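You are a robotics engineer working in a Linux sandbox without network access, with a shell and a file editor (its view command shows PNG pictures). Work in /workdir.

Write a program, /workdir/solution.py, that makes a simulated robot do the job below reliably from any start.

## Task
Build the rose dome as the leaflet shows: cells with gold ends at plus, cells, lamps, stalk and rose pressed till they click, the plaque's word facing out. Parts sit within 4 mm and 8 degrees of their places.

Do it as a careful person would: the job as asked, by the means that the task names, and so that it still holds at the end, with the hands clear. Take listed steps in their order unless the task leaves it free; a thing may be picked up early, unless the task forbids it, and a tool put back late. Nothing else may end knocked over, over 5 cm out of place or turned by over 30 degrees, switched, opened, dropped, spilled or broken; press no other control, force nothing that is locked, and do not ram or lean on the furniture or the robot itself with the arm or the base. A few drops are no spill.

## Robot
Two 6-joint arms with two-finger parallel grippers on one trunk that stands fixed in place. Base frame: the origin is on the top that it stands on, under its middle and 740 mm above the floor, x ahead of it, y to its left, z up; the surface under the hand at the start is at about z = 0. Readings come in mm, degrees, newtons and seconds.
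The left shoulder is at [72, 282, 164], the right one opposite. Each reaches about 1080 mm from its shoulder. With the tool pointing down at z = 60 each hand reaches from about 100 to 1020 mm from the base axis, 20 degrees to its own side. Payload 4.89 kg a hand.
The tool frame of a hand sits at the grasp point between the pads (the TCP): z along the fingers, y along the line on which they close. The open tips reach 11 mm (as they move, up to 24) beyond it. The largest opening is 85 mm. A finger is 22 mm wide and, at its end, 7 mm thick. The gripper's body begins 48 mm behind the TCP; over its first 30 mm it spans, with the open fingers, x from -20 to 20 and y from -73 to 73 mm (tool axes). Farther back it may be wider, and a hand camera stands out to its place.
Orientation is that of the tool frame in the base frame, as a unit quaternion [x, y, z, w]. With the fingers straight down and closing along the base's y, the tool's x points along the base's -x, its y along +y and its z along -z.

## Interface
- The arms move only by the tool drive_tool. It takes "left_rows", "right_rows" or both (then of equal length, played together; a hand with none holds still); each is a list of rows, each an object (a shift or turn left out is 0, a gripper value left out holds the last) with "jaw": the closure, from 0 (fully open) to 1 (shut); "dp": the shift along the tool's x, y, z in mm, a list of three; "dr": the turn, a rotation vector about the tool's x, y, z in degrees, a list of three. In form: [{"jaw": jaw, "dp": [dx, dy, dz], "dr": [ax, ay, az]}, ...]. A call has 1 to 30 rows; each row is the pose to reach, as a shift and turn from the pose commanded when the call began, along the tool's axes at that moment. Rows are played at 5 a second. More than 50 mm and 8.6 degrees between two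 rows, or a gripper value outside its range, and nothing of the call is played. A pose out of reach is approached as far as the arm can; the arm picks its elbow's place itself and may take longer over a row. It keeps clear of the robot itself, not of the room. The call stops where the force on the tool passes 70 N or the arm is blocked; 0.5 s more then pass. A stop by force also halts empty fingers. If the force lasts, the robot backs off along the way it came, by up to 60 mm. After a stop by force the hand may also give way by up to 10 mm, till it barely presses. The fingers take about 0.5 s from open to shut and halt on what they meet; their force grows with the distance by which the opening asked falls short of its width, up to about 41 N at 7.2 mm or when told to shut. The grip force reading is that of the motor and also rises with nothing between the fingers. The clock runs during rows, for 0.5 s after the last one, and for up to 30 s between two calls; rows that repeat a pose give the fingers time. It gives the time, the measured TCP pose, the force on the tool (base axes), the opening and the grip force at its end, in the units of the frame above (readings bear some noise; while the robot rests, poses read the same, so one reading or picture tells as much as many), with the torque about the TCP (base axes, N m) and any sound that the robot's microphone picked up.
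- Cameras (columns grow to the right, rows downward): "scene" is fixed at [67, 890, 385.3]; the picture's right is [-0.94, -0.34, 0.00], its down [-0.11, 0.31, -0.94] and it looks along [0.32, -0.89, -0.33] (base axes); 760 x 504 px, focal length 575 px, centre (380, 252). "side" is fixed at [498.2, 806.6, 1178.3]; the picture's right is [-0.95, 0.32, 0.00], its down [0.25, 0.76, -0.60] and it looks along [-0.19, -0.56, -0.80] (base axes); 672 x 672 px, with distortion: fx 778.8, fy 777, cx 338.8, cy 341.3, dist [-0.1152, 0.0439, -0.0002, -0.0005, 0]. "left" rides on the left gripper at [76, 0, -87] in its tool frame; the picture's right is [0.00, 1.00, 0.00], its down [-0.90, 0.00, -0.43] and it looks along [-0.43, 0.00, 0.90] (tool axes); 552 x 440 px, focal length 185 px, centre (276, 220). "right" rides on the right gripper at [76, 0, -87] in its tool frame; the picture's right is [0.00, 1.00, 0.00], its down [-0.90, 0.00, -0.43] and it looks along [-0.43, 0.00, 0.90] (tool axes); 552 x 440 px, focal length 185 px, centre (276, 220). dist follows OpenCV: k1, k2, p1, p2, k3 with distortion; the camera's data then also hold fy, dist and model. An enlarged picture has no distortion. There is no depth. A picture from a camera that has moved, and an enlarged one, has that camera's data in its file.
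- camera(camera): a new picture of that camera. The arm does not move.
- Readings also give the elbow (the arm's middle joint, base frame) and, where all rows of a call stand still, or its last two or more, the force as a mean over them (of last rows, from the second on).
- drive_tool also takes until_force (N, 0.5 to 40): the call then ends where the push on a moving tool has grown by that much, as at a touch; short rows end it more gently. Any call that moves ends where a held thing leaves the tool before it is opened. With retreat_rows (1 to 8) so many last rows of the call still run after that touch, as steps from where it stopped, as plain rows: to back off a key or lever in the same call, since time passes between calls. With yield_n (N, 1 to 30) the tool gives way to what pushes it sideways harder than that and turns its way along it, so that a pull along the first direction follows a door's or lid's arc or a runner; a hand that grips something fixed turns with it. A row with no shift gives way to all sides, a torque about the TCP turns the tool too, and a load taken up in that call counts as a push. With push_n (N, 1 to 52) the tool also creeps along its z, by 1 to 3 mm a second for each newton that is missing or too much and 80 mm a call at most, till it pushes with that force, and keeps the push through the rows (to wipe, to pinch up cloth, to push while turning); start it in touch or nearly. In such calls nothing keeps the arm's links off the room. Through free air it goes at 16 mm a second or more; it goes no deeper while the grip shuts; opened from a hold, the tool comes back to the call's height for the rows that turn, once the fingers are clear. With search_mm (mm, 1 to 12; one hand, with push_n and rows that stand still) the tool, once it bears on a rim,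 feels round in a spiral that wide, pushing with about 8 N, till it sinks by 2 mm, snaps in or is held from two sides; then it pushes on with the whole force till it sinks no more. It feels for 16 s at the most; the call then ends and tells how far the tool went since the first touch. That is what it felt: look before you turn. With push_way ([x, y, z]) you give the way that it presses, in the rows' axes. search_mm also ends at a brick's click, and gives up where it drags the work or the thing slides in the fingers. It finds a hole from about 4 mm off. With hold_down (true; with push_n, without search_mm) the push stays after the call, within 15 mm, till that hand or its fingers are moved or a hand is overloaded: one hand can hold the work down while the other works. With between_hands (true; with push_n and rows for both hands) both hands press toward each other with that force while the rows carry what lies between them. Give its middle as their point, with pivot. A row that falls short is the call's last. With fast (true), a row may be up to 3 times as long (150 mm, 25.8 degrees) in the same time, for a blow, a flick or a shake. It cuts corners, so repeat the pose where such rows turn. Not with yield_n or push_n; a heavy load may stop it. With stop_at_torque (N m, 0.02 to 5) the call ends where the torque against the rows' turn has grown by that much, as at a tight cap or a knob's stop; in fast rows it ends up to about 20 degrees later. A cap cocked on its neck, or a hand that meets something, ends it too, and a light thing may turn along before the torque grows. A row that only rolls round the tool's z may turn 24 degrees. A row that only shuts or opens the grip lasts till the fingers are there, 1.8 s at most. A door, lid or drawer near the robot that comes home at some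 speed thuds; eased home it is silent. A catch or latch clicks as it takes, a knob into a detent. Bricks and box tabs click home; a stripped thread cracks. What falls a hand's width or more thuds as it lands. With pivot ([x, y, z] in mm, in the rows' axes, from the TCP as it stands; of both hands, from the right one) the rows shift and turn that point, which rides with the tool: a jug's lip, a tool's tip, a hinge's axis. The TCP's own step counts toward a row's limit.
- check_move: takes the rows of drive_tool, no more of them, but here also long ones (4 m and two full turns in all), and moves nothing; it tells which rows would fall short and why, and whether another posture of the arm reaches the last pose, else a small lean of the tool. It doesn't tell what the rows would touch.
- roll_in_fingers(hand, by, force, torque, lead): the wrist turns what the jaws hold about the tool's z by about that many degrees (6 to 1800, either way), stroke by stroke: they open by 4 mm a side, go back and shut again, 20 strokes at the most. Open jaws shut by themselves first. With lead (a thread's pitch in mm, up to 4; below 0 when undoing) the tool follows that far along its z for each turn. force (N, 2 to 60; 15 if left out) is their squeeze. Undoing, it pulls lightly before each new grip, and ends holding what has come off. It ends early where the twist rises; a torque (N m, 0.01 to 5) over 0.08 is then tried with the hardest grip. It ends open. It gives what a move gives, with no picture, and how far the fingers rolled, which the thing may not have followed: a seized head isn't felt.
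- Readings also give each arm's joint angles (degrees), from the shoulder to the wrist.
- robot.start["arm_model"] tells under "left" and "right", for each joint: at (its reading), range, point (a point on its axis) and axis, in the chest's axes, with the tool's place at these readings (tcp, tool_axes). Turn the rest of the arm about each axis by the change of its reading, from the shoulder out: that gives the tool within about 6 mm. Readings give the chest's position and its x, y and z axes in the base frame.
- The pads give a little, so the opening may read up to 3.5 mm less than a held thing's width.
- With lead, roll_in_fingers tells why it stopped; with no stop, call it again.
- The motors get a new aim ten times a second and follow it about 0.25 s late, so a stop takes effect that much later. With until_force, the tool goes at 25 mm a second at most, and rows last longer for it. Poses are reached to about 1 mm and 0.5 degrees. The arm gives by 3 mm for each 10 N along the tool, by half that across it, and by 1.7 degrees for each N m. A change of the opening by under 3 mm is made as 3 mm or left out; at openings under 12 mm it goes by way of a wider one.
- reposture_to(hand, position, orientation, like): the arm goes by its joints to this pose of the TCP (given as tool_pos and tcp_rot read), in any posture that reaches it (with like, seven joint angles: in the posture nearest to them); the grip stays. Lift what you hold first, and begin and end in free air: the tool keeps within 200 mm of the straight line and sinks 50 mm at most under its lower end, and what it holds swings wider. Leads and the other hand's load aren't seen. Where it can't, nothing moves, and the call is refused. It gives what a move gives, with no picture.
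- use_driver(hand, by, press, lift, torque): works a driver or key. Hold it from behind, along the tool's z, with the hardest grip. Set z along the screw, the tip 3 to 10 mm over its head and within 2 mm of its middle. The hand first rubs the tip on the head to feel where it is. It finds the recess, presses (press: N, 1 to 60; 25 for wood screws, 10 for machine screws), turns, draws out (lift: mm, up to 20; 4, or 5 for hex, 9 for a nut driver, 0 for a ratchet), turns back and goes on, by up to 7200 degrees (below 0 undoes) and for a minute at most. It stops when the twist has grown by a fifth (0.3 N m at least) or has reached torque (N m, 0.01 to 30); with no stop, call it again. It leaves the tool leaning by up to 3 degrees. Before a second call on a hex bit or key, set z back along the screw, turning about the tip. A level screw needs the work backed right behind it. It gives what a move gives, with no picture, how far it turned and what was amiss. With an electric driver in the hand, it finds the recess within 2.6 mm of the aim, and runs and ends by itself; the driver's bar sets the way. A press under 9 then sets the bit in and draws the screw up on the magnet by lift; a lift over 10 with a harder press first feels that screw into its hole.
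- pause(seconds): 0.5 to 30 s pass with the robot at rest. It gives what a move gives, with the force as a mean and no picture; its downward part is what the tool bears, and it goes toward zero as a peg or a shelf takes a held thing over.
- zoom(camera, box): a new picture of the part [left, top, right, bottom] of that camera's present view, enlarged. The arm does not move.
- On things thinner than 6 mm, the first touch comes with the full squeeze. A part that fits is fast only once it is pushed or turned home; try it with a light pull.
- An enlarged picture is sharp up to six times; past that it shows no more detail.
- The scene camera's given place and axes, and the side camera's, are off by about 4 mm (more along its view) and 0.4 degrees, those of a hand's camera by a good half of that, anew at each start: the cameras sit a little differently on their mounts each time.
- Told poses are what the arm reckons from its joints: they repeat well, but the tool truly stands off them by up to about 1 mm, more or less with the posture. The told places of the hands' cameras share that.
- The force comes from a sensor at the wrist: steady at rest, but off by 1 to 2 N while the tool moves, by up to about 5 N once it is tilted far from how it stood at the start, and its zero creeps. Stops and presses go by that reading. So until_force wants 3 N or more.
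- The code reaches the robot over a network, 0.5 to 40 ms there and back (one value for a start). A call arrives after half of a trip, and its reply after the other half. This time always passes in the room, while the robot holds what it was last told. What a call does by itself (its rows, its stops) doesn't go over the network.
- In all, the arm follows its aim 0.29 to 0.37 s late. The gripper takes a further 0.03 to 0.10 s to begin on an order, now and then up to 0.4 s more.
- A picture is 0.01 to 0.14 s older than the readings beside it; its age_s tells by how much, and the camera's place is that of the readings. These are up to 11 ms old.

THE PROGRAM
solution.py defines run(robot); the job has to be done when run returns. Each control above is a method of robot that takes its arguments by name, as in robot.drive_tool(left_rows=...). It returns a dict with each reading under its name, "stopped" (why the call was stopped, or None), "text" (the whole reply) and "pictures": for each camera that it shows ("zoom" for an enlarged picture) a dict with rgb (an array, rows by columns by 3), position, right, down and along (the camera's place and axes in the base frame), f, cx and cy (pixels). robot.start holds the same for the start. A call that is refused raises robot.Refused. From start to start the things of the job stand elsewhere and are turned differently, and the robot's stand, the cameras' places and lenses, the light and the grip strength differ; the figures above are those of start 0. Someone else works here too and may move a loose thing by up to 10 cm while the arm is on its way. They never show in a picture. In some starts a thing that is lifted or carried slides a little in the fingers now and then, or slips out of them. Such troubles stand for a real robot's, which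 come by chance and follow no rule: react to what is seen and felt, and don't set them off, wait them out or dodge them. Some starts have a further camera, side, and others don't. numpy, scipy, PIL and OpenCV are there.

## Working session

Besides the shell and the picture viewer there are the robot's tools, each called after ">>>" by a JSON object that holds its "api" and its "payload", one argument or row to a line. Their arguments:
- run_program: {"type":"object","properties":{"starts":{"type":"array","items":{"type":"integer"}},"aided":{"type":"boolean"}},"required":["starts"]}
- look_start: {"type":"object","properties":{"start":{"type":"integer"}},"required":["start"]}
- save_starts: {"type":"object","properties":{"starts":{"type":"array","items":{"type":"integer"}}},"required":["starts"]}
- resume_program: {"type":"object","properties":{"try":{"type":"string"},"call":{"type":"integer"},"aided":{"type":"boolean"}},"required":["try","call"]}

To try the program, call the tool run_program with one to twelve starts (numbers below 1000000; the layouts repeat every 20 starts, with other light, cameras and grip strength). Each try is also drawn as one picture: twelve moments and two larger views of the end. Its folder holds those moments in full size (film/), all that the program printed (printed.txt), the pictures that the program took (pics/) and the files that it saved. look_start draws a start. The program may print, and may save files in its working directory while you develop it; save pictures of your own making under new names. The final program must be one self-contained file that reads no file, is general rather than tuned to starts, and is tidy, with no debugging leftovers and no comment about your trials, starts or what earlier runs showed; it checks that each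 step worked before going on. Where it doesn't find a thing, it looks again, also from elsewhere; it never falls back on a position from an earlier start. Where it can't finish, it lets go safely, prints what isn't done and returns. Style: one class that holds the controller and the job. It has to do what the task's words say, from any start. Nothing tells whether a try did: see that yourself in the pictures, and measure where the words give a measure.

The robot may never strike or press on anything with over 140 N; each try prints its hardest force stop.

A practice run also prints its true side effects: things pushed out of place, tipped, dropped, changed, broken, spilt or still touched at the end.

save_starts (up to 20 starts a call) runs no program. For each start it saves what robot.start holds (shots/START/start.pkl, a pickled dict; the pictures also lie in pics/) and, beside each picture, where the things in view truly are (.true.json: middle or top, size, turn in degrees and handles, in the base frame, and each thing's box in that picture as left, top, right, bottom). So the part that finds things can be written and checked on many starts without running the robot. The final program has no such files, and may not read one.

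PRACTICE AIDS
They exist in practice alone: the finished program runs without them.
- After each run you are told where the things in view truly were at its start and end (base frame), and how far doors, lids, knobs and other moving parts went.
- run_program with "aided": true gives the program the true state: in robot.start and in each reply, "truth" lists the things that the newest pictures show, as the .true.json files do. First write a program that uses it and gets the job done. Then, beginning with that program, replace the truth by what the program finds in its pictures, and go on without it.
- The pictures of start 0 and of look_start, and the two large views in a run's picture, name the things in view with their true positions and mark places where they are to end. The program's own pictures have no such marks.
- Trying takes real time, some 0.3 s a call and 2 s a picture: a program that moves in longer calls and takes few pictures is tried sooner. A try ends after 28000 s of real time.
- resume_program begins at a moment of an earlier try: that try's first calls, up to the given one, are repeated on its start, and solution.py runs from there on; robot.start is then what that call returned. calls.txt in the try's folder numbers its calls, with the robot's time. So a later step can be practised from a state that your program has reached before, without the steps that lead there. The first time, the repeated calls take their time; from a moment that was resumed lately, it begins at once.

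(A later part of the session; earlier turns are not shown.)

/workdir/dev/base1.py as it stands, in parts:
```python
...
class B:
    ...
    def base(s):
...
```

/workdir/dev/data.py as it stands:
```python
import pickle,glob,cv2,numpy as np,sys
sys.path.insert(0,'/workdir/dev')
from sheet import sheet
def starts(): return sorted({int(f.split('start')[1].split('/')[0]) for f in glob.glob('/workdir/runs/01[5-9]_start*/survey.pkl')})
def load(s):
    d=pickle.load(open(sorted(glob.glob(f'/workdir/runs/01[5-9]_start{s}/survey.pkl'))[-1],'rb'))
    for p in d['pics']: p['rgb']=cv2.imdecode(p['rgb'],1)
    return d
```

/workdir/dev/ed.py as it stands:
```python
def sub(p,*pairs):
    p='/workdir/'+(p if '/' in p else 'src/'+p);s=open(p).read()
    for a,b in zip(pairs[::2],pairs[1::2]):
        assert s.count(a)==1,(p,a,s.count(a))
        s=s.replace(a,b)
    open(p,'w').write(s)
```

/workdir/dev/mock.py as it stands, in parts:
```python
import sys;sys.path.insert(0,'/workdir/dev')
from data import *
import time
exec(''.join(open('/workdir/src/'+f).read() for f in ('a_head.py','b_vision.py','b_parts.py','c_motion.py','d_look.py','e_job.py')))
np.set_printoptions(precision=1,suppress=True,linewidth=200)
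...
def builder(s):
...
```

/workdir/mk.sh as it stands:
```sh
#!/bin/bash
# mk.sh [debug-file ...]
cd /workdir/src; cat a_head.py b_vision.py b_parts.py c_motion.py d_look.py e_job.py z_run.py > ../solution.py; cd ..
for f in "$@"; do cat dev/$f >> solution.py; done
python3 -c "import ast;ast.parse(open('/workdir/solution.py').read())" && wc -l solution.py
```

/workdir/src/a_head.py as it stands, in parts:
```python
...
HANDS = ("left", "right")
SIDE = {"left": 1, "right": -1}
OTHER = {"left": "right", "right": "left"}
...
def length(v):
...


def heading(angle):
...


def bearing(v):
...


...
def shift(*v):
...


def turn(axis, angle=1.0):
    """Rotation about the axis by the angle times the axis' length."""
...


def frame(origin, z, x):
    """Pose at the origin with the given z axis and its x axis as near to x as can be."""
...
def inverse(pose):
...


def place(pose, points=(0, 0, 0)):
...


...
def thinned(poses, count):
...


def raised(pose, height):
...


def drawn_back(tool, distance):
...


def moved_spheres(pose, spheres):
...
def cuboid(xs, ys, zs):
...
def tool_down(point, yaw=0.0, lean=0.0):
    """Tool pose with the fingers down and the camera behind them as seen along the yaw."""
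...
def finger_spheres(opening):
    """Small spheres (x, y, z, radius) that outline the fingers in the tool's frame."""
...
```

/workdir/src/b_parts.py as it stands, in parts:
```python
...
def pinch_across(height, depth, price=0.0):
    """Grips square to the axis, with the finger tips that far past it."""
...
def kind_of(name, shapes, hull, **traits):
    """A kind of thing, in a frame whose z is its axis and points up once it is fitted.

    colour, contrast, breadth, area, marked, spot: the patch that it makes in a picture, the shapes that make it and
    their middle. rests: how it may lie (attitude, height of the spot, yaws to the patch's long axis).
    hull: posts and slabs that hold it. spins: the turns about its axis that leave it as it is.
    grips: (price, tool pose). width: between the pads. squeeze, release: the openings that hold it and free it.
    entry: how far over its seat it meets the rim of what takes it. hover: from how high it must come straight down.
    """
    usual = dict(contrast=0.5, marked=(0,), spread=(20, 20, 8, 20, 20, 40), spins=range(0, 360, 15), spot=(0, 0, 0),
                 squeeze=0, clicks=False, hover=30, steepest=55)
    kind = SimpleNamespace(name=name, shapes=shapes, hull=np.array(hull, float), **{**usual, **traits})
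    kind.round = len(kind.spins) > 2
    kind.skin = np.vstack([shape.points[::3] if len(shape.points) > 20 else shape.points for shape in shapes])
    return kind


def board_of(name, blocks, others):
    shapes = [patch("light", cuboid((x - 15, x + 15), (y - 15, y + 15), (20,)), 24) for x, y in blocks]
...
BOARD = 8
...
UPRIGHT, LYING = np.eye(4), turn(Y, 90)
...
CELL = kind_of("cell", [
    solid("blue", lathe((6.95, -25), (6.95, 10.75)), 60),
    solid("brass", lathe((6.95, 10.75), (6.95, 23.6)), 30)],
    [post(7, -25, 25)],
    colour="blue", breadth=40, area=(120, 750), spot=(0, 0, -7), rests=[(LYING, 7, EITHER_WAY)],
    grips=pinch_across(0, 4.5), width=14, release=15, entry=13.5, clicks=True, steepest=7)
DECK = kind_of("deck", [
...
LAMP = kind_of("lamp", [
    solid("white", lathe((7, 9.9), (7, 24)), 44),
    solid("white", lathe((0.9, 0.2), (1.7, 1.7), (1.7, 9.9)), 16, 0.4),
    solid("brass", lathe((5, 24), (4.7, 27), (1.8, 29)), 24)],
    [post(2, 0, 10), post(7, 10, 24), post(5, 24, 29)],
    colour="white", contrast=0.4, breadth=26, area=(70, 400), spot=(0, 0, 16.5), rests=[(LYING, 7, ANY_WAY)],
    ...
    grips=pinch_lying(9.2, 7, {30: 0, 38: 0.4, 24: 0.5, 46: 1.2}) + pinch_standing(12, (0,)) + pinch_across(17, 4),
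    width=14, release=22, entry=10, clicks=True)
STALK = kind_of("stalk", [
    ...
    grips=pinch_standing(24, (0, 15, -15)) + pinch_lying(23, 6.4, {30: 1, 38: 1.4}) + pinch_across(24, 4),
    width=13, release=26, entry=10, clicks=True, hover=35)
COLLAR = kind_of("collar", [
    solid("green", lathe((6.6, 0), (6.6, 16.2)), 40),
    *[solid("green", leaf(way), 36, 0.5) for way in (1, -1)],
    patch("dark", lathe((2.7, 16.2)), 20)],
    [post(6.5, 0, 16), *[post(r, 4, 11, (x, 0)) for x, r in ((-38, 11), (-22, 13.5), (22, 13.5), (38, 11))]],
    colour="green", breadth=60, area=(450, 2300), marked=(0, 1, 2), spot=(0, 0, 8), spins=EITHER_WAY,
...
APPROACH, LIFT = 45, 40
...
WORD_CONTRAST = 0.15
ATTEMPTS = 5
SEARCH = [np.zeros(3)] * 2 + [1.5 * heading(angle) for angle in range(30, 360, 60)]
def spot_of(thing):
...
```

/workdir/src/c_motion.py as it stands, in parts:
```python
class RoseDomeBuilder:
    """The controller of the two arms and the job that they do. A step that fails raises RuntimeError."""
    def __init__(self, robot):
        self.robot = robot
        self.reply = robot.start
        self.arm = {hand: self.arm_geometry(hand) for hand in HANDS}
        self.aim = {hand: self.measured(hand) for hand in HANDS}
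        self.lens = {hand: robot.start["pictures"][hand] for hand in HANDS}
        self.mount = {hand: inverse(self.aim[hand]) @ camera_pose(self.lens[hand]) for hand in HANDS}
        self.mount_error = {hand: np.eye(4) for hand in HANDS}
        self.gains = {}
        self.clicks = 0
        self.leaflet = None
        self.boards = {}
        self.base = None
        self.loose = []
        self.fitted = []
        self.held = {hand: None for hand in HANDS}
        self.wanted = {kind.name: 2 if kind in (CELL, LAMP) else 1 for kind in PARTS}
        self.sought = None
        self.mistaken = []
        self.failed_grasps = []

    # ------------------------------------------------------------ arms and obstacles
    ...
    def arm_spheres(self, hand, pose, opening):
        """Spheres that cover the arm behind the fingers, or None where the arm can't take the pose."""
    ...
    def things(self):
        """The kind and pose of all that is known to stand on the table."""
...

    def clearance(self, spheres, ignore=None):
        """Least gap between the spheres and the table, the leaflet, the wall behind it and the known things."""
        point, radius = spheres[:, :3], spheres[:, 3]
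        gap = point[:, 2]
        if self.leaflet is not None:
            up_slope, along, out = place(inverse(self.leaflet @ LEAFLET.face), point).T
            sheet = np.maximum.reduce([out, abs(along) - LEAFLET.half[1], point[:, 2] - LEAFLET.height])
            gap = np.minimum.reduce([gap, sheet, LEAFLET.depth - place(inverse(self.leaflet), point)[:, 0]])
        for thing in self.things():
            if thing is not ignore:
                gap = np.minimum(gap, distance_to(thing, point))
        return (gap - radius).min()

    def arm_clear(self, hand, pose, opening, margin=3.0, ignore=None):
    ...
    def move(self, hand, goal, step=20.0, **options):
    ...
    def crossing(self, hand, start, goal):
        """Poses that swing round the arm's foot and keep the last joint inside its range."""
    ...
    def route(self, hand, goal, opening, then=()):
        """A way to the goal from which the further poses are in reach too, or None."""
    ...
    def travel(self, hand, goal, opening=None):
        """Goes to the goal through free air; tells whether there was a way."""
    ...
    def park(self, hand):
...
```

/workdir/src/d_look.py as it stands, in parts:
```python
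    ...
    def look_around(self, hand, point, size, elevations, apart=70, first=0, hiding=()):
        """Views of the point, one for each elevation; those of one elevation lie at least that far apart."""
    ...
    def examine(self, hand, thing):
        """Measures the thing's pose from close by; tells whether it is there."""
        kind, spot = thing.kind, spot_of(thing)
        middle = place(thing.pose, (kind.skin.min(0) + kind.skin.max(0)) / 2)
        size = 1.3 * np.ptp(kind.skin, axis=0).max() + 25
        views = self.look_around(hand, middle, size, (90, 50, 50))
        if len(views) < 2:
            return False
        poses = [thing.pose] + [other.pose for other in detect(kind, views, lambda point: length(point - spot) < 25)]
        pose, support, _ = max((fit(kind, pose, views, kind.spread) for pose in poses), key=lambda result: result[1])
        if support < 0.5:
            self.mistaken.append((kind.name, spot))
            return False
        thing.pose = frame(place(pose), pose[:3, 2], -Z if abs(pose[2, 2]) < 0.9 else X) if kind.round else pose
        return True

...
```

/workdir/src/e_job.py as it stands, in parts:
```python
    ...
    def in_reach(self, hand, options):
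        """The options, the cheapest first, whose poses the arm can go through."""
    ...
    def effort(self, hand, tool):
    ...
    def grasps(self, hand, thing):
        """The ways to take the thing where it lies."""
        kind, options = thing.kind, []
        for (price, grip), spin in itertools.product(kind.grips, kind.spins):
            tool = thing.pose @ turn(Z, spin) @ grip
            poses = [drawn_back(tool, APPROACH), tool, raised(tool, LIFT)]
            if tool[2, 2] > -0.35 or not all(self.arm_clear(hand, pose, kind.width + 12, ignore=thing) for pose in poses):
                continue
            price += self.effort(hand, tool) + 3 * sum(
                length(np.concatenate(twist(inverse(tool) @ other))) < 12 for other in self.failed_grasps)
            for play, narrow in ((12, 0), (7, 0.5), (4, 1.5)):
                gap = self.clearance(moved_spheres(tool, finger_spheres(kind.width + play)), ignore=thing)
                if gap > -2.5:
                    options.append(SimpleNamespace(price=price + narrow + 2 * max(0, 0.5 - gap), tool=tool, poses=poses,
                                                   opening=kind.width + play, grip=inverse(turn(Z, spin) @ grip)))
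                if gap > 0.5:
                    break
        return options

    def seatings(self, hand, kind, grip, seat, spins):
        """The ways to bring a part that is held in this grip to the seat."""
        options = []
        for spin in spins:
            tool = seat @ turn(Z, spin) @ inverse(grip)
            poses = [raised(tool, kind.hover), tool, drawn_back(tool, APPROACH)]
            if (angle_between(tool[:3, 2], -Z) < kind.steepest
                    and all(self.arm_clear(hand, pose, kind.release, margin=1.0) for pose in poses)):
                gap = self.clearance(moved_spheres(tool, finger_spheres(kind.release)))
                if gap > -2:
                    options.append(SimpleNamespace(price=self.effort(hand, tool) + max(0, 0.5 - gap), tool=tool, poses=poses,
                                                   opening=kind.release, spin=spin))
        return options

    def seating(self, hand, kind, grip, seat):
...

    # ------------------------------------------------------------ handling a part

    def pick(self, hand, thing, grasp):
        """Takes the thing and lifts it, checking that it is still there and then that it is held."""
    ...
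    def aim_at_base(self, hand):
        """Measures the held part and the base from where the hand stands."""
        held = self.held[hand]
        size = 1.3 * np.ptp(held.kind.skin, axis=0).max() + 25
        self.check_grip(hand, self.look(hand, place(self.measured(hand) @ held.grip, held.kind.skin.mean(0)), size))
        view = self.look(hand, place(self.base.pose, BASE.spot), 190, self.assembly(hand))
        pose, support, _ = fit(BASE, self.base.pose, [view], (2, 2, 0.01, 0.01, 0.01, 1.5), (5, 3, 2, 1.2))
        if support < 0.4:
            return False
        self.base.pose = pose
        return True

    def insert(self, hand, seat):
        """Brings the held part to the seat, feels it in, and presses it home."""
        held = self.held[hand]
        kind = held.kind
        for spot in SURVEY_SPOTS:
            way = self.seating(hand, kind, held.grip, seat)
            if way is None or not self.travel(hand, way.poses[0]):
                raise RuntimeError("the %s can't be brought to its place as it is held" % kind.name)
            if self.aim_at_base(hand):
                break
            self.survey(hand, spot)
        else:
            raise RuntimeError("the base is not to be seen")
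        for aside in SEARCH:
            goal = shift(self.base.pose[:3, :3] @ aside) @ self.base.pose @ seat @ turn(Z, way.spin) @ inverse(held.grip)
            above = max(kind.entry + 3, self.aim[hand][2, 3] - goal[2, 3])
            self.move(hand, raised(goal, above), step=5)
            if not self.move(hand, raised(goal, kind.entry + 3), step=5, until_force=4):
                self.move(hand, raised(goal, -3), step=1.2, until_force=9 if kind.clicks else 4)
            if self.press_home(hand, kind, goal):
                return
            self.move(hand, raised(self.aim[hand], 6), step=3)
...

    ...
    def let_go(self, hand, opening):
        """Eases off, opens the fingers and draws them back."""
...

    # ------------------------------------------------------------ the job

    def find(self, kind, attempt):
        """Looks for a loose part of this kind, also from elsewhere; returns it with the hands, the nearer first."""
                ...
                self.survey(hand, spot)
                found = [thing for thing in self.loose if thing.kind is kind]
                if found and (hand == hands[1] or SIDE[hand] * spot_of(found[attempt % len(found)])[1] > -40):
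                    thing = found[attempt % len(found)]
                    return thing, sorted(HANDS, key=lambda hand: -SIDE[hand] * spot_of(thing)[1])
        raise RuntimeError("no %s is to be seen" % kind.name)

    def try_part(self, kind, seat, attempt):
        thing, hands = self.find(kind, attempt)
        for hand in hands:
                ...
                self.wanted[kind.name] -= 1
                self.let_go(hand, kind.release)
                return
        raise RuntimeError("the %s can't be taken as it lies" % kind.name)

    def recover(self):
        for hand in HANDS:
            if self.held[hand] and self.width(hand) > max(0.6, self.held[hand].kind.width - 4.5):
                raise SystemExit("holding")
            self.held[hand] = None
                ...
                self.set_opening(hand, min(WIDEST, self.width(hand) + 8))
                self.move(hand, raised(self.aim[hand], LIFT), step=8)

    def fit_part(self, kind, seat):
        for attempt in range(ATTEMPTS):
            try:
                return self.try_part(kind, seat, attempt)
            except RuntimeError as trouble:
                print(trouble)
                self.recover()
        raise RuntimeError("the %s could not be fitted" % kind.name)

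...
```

```bash
cd /workdir; cat > /tmp/e.py <<'EOF'
import sys;sys.path.insert(0,'/workdir/dev')
from ed import sub
sub('b_parts.py',', clicks=True, steepest=7)',', clicks=True)',', hover=30, steepest=55)',', hover=30)',
'''    return kind


def board_of''','''    kind.size = np.ptp(kind.skin, axis=0).max()
    return kind


def board_of''','ATTEMPTS = 5','ATTEMPTS = 8')
sub('c_motion.py','''    def clearance(self, spheres, ignore=None):
        """Least gap between the spheres and the table, the leaflet, the wall behind it and the known things."""
        point, radius = spheres[:, :3], spheres[:, 3]
''','''    def gaps(self, point, ignore=None):
        """How far the points are from the table, the leaflet, the wall behind it and the known things."""
''','''        return (gap - radius).min()
''','''        return gap

    def clearance(self, spheres, ignore=None):
        return (self.gaps(spheres[:, :3], ignore) - spheres[:, 3]).min()
''')
sub('d_look.py','''        size = 1.3 * np.ptp(kind.skin, axis=0).max() + 25
        views = self.look_around(hand, middle, size, (90, 50, 50))''','''        views = self.look_around(hand, middle, 1.3 * kind.size + 25, (90, 50, 50))''')
s=open('/workdir/src/e_job.py').read()
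a=s.index('    def seatings(');b=s.index('    # ------------------------------------------------------------ handling a part')
s=s[:a]+'''    def placings(self, hand, kind, grip, pose):
        """The ways to bring a part that is held in this grip to the pose."""
        options = []
        for spin in kind.spins:
            tool = pose @ turn(Z, spin) @ inverse(grip)
            poses = [raised(tool, kind.hover), tool, drawn_back(tool, APPROACH)]
            if tool[2, 2] < -0.35 and all(self.arm_clear(hand, step, kind.release, margin=1.0) for step in poses):
                gap = self.clearance(moved_spheres(tool, finger_spheres(kind.release - 1)))
                if gap > -2.5:
                    options.append(SimpleNamespace(price=self.effort(hand, tool) + max(0, 0.5 - gap), tool=tool, poses=poses,
                                                   opening=kind.release, spin=spin))
        return options

    def placing(self, hand, kind, grip, pose):
        return next(self.in_reach(hand, self.placings(hand, kind, grip, pose)), None)

    def direct_grasp(self, hand, thing, seat, dearest=np.inf):
        """A grasp with which the part can be taken straight to its seat, or None."""
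        kind, goal, options = thing.kind, self.base.pose @ seat, []
        for grip in {id(grasp.style): grasp.style for grasp in []}.values():
            pass
        prices = {}
        for grasp in self.grasps(hand, thing):
            if grasp.style not in prices:
                prices[grasp.style] = min((way.price for way in self.placings(hand, kind, grasp.grip, goal)), default=np.inf)
            if grasp.price < dearest and prices[grasp.style] < np.inf:
                grasp.price += prices[grasp.style]
                options.append(grasp)
        return next((grasp for grasp in self.in_reach(hand, options) if self.placing(hand, kind, grasp.grip, goal)), None)

    def free_spots(self, hand, radius):
        """Level places with that much room on the hand's side, the handiest first."""
        disc = cuboid(np.arange(-radius, radius, 4), np.arange(-radius, radius, 4), (2,))
        disc = disc[length(disc) < radius]
        grid = cuboid(range(220, 500, 40), SIDE[hand] * np.arange(60, 500, 40), (0, BOARD))
        for spot in sorted(grid, key=lambda spot: length(spot - (380, 250 * SIDE[hand], 0))):
            if np.all(abs(self.gaps(spot + disc) - 2) < 0.5):
                yield spot

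    def resting(self, hand, seat):
        """A way to lay the held part down from where it can be taken to its seat; failing that, any way."""
        kind, grip = self.held[hand].kind, self.held[hand].grip
        spots = list(itertools.islice(self.free_spots(hand, kind.size / 2 + 22), 0, 12, 3))
        for handy, spot, yaw in itertools.product((True, False), spots, range(0, 360, 30)):
            pose = turn(Z, yaw) @ kind.laid
            pose = shift(spot - (*place(pose, kind.spot)[:2], place(pose, kind.skin)[:, 2].min())) @ pose
            if self.placings(hand, kind, grip, pose) and (
                    not handy or self.direct_grasp(hand, SimpleNamespace(kind=kind, pose=pose), seat, dearest=2.6)):
                way = self.placing(hand, kind, grip, pose)
                if way:
                    return way
        return None

'''+s[b:]
s=s.replace('''        for grip in {id(grasp.style): grasp.style for grasp in []}.values():
            pass
''','')
open('/workdir/src/e_job.py','w').write(s)
sub('e_job.py','''        for (price, grip), spin in itertools.product(kind.grips, kind.spins):''','''        for (style, (price, grip)), spin in itertools.product(enumerate(kind.grips), kind.spins):''',
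'opening=kind.width + play, grip=','opening=kind.width + play, style=style, grip=',
'1.3 * np.ptp(kind.skin, axis=0).max() + 25','1.3 * kind.size + 25','1.3 * np.ptp(held.kind.skin, axis=0).max() + 25','1.3 * held.kind.size + 25',
'self.seating(hand, kind, held.grip, seat)','self.placing(hand, kind, held.grip, self.base.pose @ seat)',
'''    # ------------------------------------------------------------ the job
''','''    def set_down(self, hand, seat):
        """Lays the held part on a free place."""
        kind = self.held[hand].kind
        way = self.resting(hand, seat)
        if way and self.travel(hand, way.poses[0]):
            self.move(hand, raised(way.tool, 8), step=5, until_force=4)
        self.move(hand, raised(self.aim[hand], -60), step=2, until_force=3)
        self.let_go(hand, kind.width + 10)

    # ------------------------------------------------------------ the job
''',
'''                self.let_go(hand, kind.release)
                return
''','''                self.let_go(hand, kind.release)
                return True
            grasp = next(self.in_reach(hand, self.grasps(hand, thing)), None) if kind in (LAMP, COLLAR) or hand == hands[1] else None
            if grasp:
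                self.pick(hand, thing, grasp)
                self.set_down(hand, seat)
                return False
''','''                return self.try_part(kind, seat, attempt)
''','''                if self.try_part(kind, seat, attempt):
                    return
''','self.recover()','self.recover(seat)','def recover(self)','def recover(self, seat)','raise SystemExit("holding")','''self.move(hand, raised(self.aim[hand], LIFT), step=8)
                self.set_down(hand, seat)''',
'''                found = [thing for thing in self.loose if thing.kind is kind]
                if found and (hand == hands[1] or SIDE[hand] * spot_of(found[attempt % len(found)])[1] > -40):
                    thing = found[attempt % len(found)]
                    return thing, sorted(HANDS, key=lambda hand: -SIDE[hand] * spot_of(thing)[1])
''','''                found = [thing for thing in self.loose if thing.kind is kind and SIDE[hand] * spot_of(thing)[1] > -40]
                if found:
                    thing = min(found, key=lambda thing: length(spot_of(thing) - place(self.base.pose)) + 300 * sum(
                        length(spot_of(thing) - point) < 20 for point in self.awkward))
                    self.awkward.append(spot_of(thing))
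                    return thing, sorted(HANDS, key=lambda hand: -SIDE[hand] * spot_of(thing)[1])
''','def find(self, kind, attempt)','def find(self, kind)','self.find(kind, attempt)','self.find(kind)','def try_part(self, kind, seat, attempt)','def try_part(self, kind, seat)','self.try_part(kind, seat, attempt)','self.try_part(kind, seat)','for attempt in range(ATT','for _ in range(ATT')
sub('c_motion.py','''        self.mistaken = []
''','''        self.mistaken = []
        self.awkward = []
''')
sub('b_parts.py','squeeze=0, clicks','laid=UPRIGHT, squeeze=0, clicks','grips=pinch_across(0, 4.5),','laid=LYING, grips=pinch_across(0, 4.5),','    width=14, release=22,','    laid=LYING, width=14, release=22,','    width=13, release=26, entry=10','    laid=LYING, width=13, release=26, entry=10')
EOF
python3 /tmp/e.py; python3 dev/mock.py
```

```text
24 ce:8.1 ce:7.9 de:0.2 la:NONE(6) la:8.6 st:0.0 co:0.5 ro:0.0 pl:2.2 do:0.0 4s
25 ce:7.8 ce:2.7 de:0.2 la:2.8 la:2.3 st:0.0 co:NONE(0) ro:1.1 pl:2.9 do:0.0 4s
26 ce:8.0 ce:2.7 de:0.6 la:2.3 la:2.6 st:0.1 co:NONE(0) ro:1.1 pl:2.9 do:0.1 4s
27 ce:8.1 ce:2.9 de:0.6 la:NONE(14) la:NONE(10) st:0.0 co:0.4 ro:0.0 pl:2.4 do:0.0 4s
28 ce:7.9 ce:8.0 de:0.6 la:2.9 la:NONE(14) st:0.0 co:4.7 ro:0.1 pl:2.2 do:0.0 4s
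29 ce:NONE(0) ce:7.9 de:0.2 la:2.6 la:2.3 st:0.0 co:0.5 ro:0.1 pl:2.3 do:0.1 5s
30 ce:8.0 ce:7.8 de:0.2 la:3.6 la:NONE(14) st:0.1 co:5.0 ro:0.0 pl:2.2 do:0.1 4s
31 ce:7.8 ce:8.0 de:0.6 la:2.7 la:2.9 st:0.1 co:1.4 ro:0.1 pl:2.7 do:0.0 4s
32 ce:8.0 ce:3.4 de:0.7 la:NONE(6) la:2.4 st:0.1 co:0.5 ro:0.1 pl:2.1 do:0.0 4s
33 ce:7.7 ce:2.7 de:0.4 la:NONE(8) la:3.7 st:0.0 co:NONE(0) ro:0.1 pl:2.6 do:0.1 4s
34 ce:NONE(0) ce:8.0 de:0.5 la:2.6 la:NONE(0) st:0.0 co:0.3 ro:0.0 pl:2.2 do:0.0 4s
35 ce:7.8 ce:7.8 de:0.4 la:NONE(11) la:2.9 st:0.1 co:2.9 ro:0.0 pl:2.6 do:0.0 4s
36 ce:2.8 ce:2.9 de:0.5 la:3.1 la:2.5 st:0.1 co:0.3 ro:0.1 pl:2.4 do:0.0 5s
37 ce:9.5 ce:8.2 de:0.8 la:NONE(14) la:NONE(0) st:0.0 co:0.3 ro:0.0 pl:2.4 do:0.0 3s
38 ce:8.1 ce:8.1 de:0.5 la:2.4 la:2.8 st:0.1 co:0.4 ro:0.1 pl:2.2 do:0.0 4s
39 ce:8.1 ce:2.7 de:0.8 la:2.7 la:7.1 st:0.0 co:NONE(0) ro:0.0 pl:2.5 do:0.0 4s
40 ce:NONE(0) ce:7.8 de:0.1 la:2.4 la:2.8 st:0.1 co:0.6 ro:0.1 pl:2.4 do:0.1 4s
41 ce:7.7 ce:7.8 de:0.6 la:NONE(6) la:2.3 st:0.1 co:NONE(0) ro:0.1 pl:2.6 do:0.0 3s
42 ce:8.1 ce:8.1 de:0.7 la:2.7 la:2.9 st:0.1 co:1.2 ro:0.0 pl:2.1 do:0.0 4s
43 ce:8.0 ce:8.1 de:0.4 la:4.1 la:2.7 st:0.1 co:0.5 ro:0.0 pl:2.4 do:0.0 4s
```

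```bash
cd /workdir; cat > /tmp/t5.py <<'EOF'
import sys;sys.path.insert(0,'/workdir/dev')
from mock import *
o=[]
for s in starts():
    b=builder(s)
    c=max((t for t in b.loose if t.kind is CELL),key=lambda t:t.pose[1,3]);o.append((s,*np.round(place(c.pose)[:2]).astype(int).tolist(),round(bearing(c.pose[:3,2]))))
print(o);print(b.arm['left'])
open('/workdir/dev/x_cells.py','w').write('''
def run(robot):
    b=RoseDomeBuilder(robot)
    def ok(h,T):
        if b.arm_spheres(h,T,22) is None: m='-'
        else: m='+'
        up=raised(T,200)
        if b.arm_spheres(h,up,22) is None and 0: return m+'?'
        t=robot.check_move(**{h+'_rows':b.rows(h,thinned(b.crossing(h,b.aim[h],up),10)+[drawn_back(T,45),T,raised(T,40)])})['text']
        if 'every row' in t: return m+'Y'
        rows=t.split('row ')[1].split('(')[0]
        return m+('b' if 'body' in t else 'o' if 'other arm' in t else 'r')+('' if any(k in rows for k in ('11','12','13')) else '!')
    out={}
    for h in HANDS:
        b.travel(h,tool_down((400,200*SIDE[h],300)));b.park(OTHER[h])
        for s,x,y,yaw in %r:
            P=frame((x,y,15),heading(yaw),-Z)
            for pr,g in CELL.grips:
                out.setdefault((s,x,y,yaw),[]).append(' '.join(ok(h,P@turn(Z,a)@g) for a in ((0,8,15,25,-15) if h=='left' else (0,))))
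    for k,v in out.items(): print(k,' | '.join(v))
'''%o)
EOF
python3 /tmp/t5.py; ./mk.sh x_cells.py
```

```text
[(24, 251, 385, -90), (25, 208, 281, -92), (26, 210, 296, -93), (27, 251, 335, -90), (28, 252, 410, -98), (29, 212, 407, -81), (30, 211, 339, -91), (31, 246, 403, -89), (32, 204, 313, -83), (33, 251, 335, -90), (34, 205, 367, -92), (35, 217, 374, -86), (36, 255, 279, -91), (37, 248, 412, -97), (38, 239, 382, -109), (39, 187, 299, -87), (40, 212, 399, -81), (41, 256, 410, -96), (42, 263, 428, -90), (43, 246, 443, -100)]
namespace(foot=array([ 59.8, 420. , 163.9]), offset=np.float64(-134.01024), upper=np.float64(425.01236428679687), fore=np.float64(391.9109003588271), wrist=np.float64(100.03704), tool=np.float64(241.98181000000002), roll_limit=171.0)
1246 solution.py
```

>>> {"api": "run_program", "payload": {
  "starts": [7],
  "aided": true
}}

```text
start 7: the program ran to its end; ended at 20 s after 248 calls; force stops 0; side effects: none; picture: runs/021_start7/film.png
truly, at the start (base frame, mm): dome base middle [306.0, 0.0, 15.0], turned 58.0 degrees; moss deck middle [489.0, 360.0, 17.0], turned 158.0 degrees; rose leaf collar middle [310.0, -313.0, 17.0], turned -112.0 degrees; brass plaque middle [249.0, -309.0, 22.0], turned -90.0 degrees; clear dome middle [440.0, -249.0, 88.0], turned -109.0 degrees; battery cell middle [251.0, 335.0, 15.0], turned -90.0 degrees; battery cell middle [251.0, 245.0, 15.0], turned -90.0 degrees; lamp plug middle [312.0, 202.0, 15.0], turned -164.0 degrees; lamp plug middle [512.0, 214.0, 15.0], turned -105.0 degrees; rose stalk middle [329.0, -195.0, 48.0], turned -90.0 degrees; velvet rose head middle [217.0, -189.0, 35.0], turned 111.0 degrees; rose dome leaflet middle [635.0, 5.0, 133.0],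 turned -90.0 degrees; rose dome parts board middle [360.0, 290.0, 10.0], turned -90.0 degrees; rose dome trimmings board middle [354.0, -270.0, 11.0], turned -90.0 degrees
truly, at the end (base frame, mm): dome base middle [306.0, 0.0, 15.0], turned 58.0 degrees; moss deck middle [489.0, 360.0, 17.0], turned 158.0 degrees; rose leaf collar middle [310.0, -313.0, 17.0], turned -112.0 degrees; brass plaque middle [249.0, -309.0, 22.0], turned -90.0 degrees; clear dome middle [440.0, -249.0, 88.0], turned -109.0 degrees; battery cell middle [251.0, 335.0, 15.0], turned -90.0 degrees; battery cell middle [251.0, 245.0, 15.0], turned -90.0 degrees; lamp plug middle [312.0, 202.0, 15.0], turned -164.0 degrees; lamp plug middle [512.0, 214.0, 15.0], turned -105.0 degrees; rose stalk middle [329.0, -195.0, 48.0], turned -90.0 degrees; velvet rose head middle [217.0, -189.0, 35.0], turned 111.0 degrees; rose dome trimmings board middle [354.0, -270.0, 11.0], turned -90.0 degrees; rose dome leaflet middle [635.0, 5.0, 133.0], turned -90.0 degrees
(24, 251, 385, -90) -b -b -b -b +Y | -b -b -b -b +Y | +Y | +Y
(25, 208, 281, -92) -b -b -b -b +Y | -b -b -b -b +Y | +o | +o
(26, 210, 296, -93) -b -b -b -b +Y | -b -b -b -b +Y | +o | +o
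(27, 251, 335, -90) -b -b -b -r +Y | -b -b -b -b +Y | +Y | +Y
(28, 252, 410, -98) -b -b -b -b +Y | -b -b -b -b +Y | +Y | +Y
(29, 212, 407, -81) -b -b -b -b -b | -b -b -b -b -b | +o | +o
(30, 211, 339, -91) -b -b -b -r +b | -b -b -b -b +b | +o | +o
(31, 246, 403, -89) -b -b -b -b +Y | -b -b -b -b +Y | +Y | +Y
(32, 204, 313, -83) -b -b -b -b +b | -b -b -b -b +b | +o | +o
(33, 251, 335, -90) -b -b -b -r +Y | -b -b -b -b +Y | +Y | +Y
(34, 205, 367, -92) -b -b -b -r -b | -b -b -b -b -b | +o | +o
(35, 217, 374, -86) -b -b -b -b +b | -b -b -b -b +b | +Y | +o
(36, 255, 279, -91) +Y -b -b -b +Y | +Y -b -b -b +Y | +Y | +Y
(37, 248, 412, -97) -b -b -b -b +Y | -b -b -b -b +Y | +Y | +Y
(38, 239, 382, -109) -b -b -b -b +Y | -b -b -b -b +Y | -r | +Y
(39, 187, 299, -87) -b -b -b -b +b | -b -b -b -b +b | +o | +o
(40, 212, 399, -81) -b -b -b -b -b | -b -b -b -b -b | +o | +o
(41, 256, 410, -96) -b -b -b -b +Y | -b -b -b -b +Y | +Y | +Y
(42, 263, 428, -90) -b -b -b -b +Y | -b -b -b -b +Y | +r! | +r!
(43, 246, 443, -100) -b -b -b -b +Y | -b -b -b -b +Y | +r | +r
```

```bash
cd /workdir; python3 - <<'EOF'
s=open('/workdir/dev/x_cells.py').read()
a=s.index('    for h in HANDS:');L=s[s.index('[(24'):s.index(')]',s.index('[(24'))+2]
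s=s[:a]+'''    b.travel('right',tool_down((400,-200,300)))
    for pk in ((340,340,600),(250,200,650),(330,220,640),(190,250,660),(420,200,600)):
        r=b.travel('left',tool_down(pk));print(pk,r,b.reply['left_joint angles'],b.reply['left_elbow'])
        o=[]
        for s,x,y,yaw in %s:
            if x>250: continue
            P=frame((x,y,15),heading(yaw),-Z)
            o.append('%%d:'%%s+''.join(ok('right',P@g)[1:] for pr,g in CELL.grips))
        print(*o,'| survey',b.route('right',tool_down((340,-270,450)),85) is not None,'base',[b.route('right',tool_down((x,y,330)),85) is not None for x,y in ((210,100),(400,100),(300,0))])
'''%L
open('/workdir/dev/x_cells.py','w').write(s)
EOF
./mk.sh x_cells.py
```

```text
1248 solution.py
```

>>> {"api": "run_program", "payload": {
  "starts": [7],
  "aided": true
}}

```text
start 7: the program ran to its end; ended at 21 s after 162 calls; force stops 0; side effects: none; picture: runs/022_start7/film.png
truly, at the start (base frame, mm): dome base middle [306.0, 0.0, 15.0], turned 58.0 degrees; moss deck middle [489.0, 360.0, 17.0], turned 158.0 degrees; rose leaf collar middle [310.0, -313.0, 17.0], turned -112.0 degrees; brass plaque middle [249.0, -309.0, 22.0], turned -90.0 degrees; clear dome middle [440.0, -249.0, 88.0], turned -109.0 degrees; battery cell middle [251.0, 335.0, 15.0], turned -90.0 degrees; battery cell middle [251.0, 245.0, 15.0], turned -90.0 degrees; lamp plug middle [312.0, 202.0, 15.0], turned -164.0 degrees; lamp plug middle [512.0, 214.0, 15.0], turned -105.0 degrees; rose stalk middle [329.0, -195.0, 48.0], turned -90.0 degrees; velvet rose head middle [217.0, -189.0, 35.0], turned 111.0 degrees; rose dome leaflet middle [635.0, 5.0, 133.0], turned -90.0 degrees; rose dome parts board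 middle [360.0, 290.0, 10.0], turned -90.0 degrees; rose dome trimmings board middle [354.0, -270.0, 11.0], turned -90.0 degrees
truly, at the end (base frame, mm): dome base middle [306.0, 0.0, 15.0], turned 58.0 degrees; moss deck middle [489.0, 360.0, 17.0], turned 158.0 degrees; rose leaf collar middle [310.0, -313.0, 17.0], turned -112.0 degrees; brass plaque middle [249.0, -309.0, 22.0], turned -90.0 degrees; clear dome middle [440.0, -249.0, 88.0], turned -109.0 degrees; battery cell middle [251.0, 335.0, 15.0], turned -90.0 degrees; battery cell middle [251.0, 245.0, 15.0], turned -90.0 degrees; lamp plug middle [312.0, 202.0, 15.0], turned -164.0 degrees; lamp plug middle [512.0, 214.0, 15.0], turned -105.0 degrees; rose stalk middle [329.0, -195.0, 48.0], turned -90.0 degrees; velvet rose head middle [217.0, -189.0, 35.0], turned 111.0 degrees; rose dome trimmings board middle [354.0, -270.0, 11.0], turned -90.0 degrees; rose dome leaflet middle [635.0, 5.0, 133.0], turned -90.0 degrees
(340, 340, 600) True [-11.2, -16.8, 0.0, 63.0, 46.1, 90.1, -11.3] [-59.1, 389.1, 571.1]
25:oo 26:oo 29:oo 30:oo 31:YY 32:oo 34:oo 35:Yo 37:YY 38:rY 39:oo 40:oo 43:rr | survey True base [True, True, True]
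(250, 200, 650) True [21.8, -10.8, 0.0, 48.3, 37.3, 90.0, 21.7] [-17.0, 443.0, 581.0]
25:YY 26:YY 29:oo 30:YY 31:YY 32:YY 34:oo 35:YY 37:YY 38:rY 39:YY 40:oo 43:rr | survey True base [True, True, True]
(330, 220, 640) True [13.1, -6.5, 0.0, 47.4, 40.9, 90.0, 13.0] [12.0, 424.2, 585.8]
25:YY 26:YY 29:oo 30:YY 31:YY 32:YY 34:oo 35:YY 37:YY 38:rY 39:oo 40:oo 43:rr | survey True base [True, True, True]
(190, 250, 660) True [14.0, -18.7, 0.0, 49.9, 31.4, 90.1, 13.8] [-73.9, 445.9, 567.0]
25:YY 26:YY 29:oo 30:YY 31:YY 32:YY 34:oo 35:YY 37:YY 38:rY 39:YY 40:oo 43:rr | survey True base [True, True, True]
(420, 200, 600) True [13.0, 0.4, 0.0, 49.3, 49.5, 90.2, 12.9] [61.1, 413.0, 589.1]
25:YY 26:YY 29:oo 30:YY 31:YY 32:YY 34:oo 35:YY 37:YY 38:rY 39:YY 40:oo 43:rr | survey True base [True, True, True]
```

```bash
cd /workdir; ls; wc -l src/*.py dev/*.py; cat mk.sh; cat src/a_head.py
```

```text
dev
mk.sh
pics
runs
shots
solution.py
src
start0
tools_dump.py
  153 src/a_head.py
  195 src/b_parts.py
  250 src/b_vision.py
  195 src/c_motion.py
  168 src/d_look.py
  262 src/e_job.py
    3 src/z_run.py
   38 dev/base0.py
   83 dev/base1.py
    8 dev/data.py
   37 dev/dims.py
    6 dev/ed.py
   32 dev/geo.py
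   13 dev/js.py
   42 dev/mock.py
   18 dev/mont.py
    9 dev/sheet.py
   22 dev/t.py
   56 dev/vis.py
   22 dev/x_cells.py
   50 dev/x_collect.py
   89 dev/x_debug.py
   18 dev/x_survey.py
 1769 total
#!/bin/bash
# mk.sh [debug-file ...]
cd /workdir/src; cat a_head.py b_vision.py b_parts.py c_motion.py d_look.py e_job.py z_run.py > ../solution.py; cd ..
for f in "$@"; do cat dev/$f >> solution.py; done
python3 -c "import ast;ast.parse(open('/workdir/solution.py').read())" && wc -l solution.py
"""Builds the rose dome: cells, moss deck, lamps, stalk, leaf collar, rose, plaque and glass dome.

Lengths are in mm, angles in degrees, forces in N. A pose is a 4x4 matrix in the robot's base frame.
"""
import itertools
from types import SimpleNamespace

import cv2
import numpy as np
from scipy.spatial.transform import Rotation

X, Y, Z = np.eye(3)
HANDS = ("left", "right")
SIDE = {"left": 1, "right": -1}
OTHER = {"left": "right", "right": "left"}


# ---------------------------------------------------------------- geometry

def unit(v):
    v = np.asarray(v, float)
    return v / np.maximum(np.linalg.norm(v, axis=-1, keepdims=True), 1e-9)


def length(v):
    return np.linalg.norm(v, axis=-1)


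def heading(angle):
    return np.array([np.cos(np.radians(angle)), np.sin(np.radians(angle)), 0.0])


def bearing(v):
    return np.degrees(np.arctan2(v[1], v[0]))


def angle_between(a, b):
    return np.degrees(np.arccos(np.clip(unit(a) @ unit(b), -1, 1)))


def wrap(angle, period=360):
    return (angle + period / 2) % period - period / 2


def shift(*v):
    pose = np.eye(4)
    pose[:3, 3] = v if len(v) == 3 else v[0]
    return pose


def turn(axis, angle=1.0):
    """Rotation about the axis by the angle times the axis' length."""
    pose = np.eye(4)
    pose[:3, :3] = cv2.Rodrigues(np.radians(np.asarray(axis, float) * angle))[0]
    return pose


def frame(origin, z, x):
    """Pose at the origin with the given z axis and its x axis as near to x as can be."""
    z = unit(z)
    y = unit(np.cross(z, x))
    pose = shift(origin)
    pose[:3, :3] = np.column_stack([np.cross(y, z), y, z])
    return pose


def inverse(pose):
    back = np.eye(4)
    back[:3, :3] = pose[:3, :3].T
    back[:3, 3] = -pose[:3, :3].T @ pose[:3, 3]
    return back


def place(pose, points=(0, 0, 0)):
    return np.asarray(points, float) @ pose[:3, :3].T + pose[:3, 3]


def twist(pose):
    """Shift and rotation vector of a pose."""
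    return pose[:3, 3].copy(), Rotation.from_matrix(pose[:3, :3]).as_rotvec(degrees=True)


def between(start, goal, step=40.0):
    """Poses along the straight line to the goal, the start left out."""
    move, spin = twist(inverse(start) @ goal)
    count = int(max(1, np.ceil(length(move) / step), np.ceil(length(spin) / 7.0)))
    return [start @ shift(move * k / count) @ turn(spin, k / count) for k in range(1, count + 1)]


def thinned(poses, count):
    return [poses[int(round(k))] for k in np.linspace(0, len(poses) - 1, min(count, len(poses)) + 1)[1:]]


def raised(pose, height):
    return shift(0, 0, height) @ pose


def drawn_back(tool, distance):
    return tool @ shift(0, 0, -distance)


def moved_spheres(pose, spheres):
    return np.column_stack([place(pose, spheres[:, :3]), spheres[:, 3]])


def lathe(*profile, at=(0, 0)):
    """Points on circles given as (radius, height)."""
    around = np.linspace(0, 2 * np.pi, 60, endpoint=False)
    return np.vstack([np.column_stack([at[0] + r * np.cos(around), at[1] + r * np.sin(around), np.full(60, z)])
                      for r, z in profile])


def cuboid(xs, ys, zs):
    return np.array(list(itertools.product(xs, ys, zs)), float)


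# ---------------------------------------------------------------- the hand

PAD, TIP, WIDEST = 11.0, 24.0, 85.0


def tool_down(point, yaw=0.0, lean=0.0):
    """Tool pose with the fingers down and the camera behind them as seen along the yaw."""
    return shift(point) @ turn(Z, yaw) @ turn(Y, 180.0 - lean)


def finger_reach(opening):
    """How far the finger tips stand beyond the TCP."""
    return np.interp(opening, [0, 9, 17, 25, 34.4, 51, 68.5, 85], [23.8, 24.2, 24.1, 23.8, 23, 20.7, 16.9, 10.8])


def finger_spheres(opening):
    """Small spheres (x, y, z, radius) that outline the fingers in the tool's frame."""
    section = [(0, 0, 0), (3.2, 0, 0), (6.4, 0, 0), (0, 6, 1), (6.4, 6, 1), (12.8, 6, 1),
               (0, 14, 1.5), (12.8, 14, 1.5), (0, 25, 1.5), (12.8, 25, 1.5), (14, 36, 6)]
    return np.array([(x, side * (opening / 2 + out), finger_reach(opening) - back, radius)
                     for x in np.linspace(-PAD, PAD, 5) for side in (1, -1) for out, back, radius in section])


def gripper_spheres(opening):
    knuckle = 41 + 11 * opening / WIDEST
    return np.array([(0, y, -63, 22) for y in (-knuckle, -20, 20, knuckle)]
                    + [(0, 0, -105, 44), (45, 0, -100, 22), (80, 0, -98, 26)], float)


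def finger_solids(opening):
    """Convex pieces that cover the fingers as their camera sees them."""
    half, tip, across = opening / 2, finger_reach(opening), (-PAD - 0.5, PAD + 0.5)
    pieces = [cuboid(across, (half - 0.3, half + 7), (tip + 0.4, tip - 38)),
              cuboid(across, (half, half + 13.5), (tip - 5, tip - 38)),
              np.vstack([cuboid((-14, 14), (half + 4, half + 26), (tip - 24,)), cuboid((-20, 20), (12, 75), (-55,))])]
    return [piece * (1, side, 1) for piece in pieces for side in (1, -1)]
```

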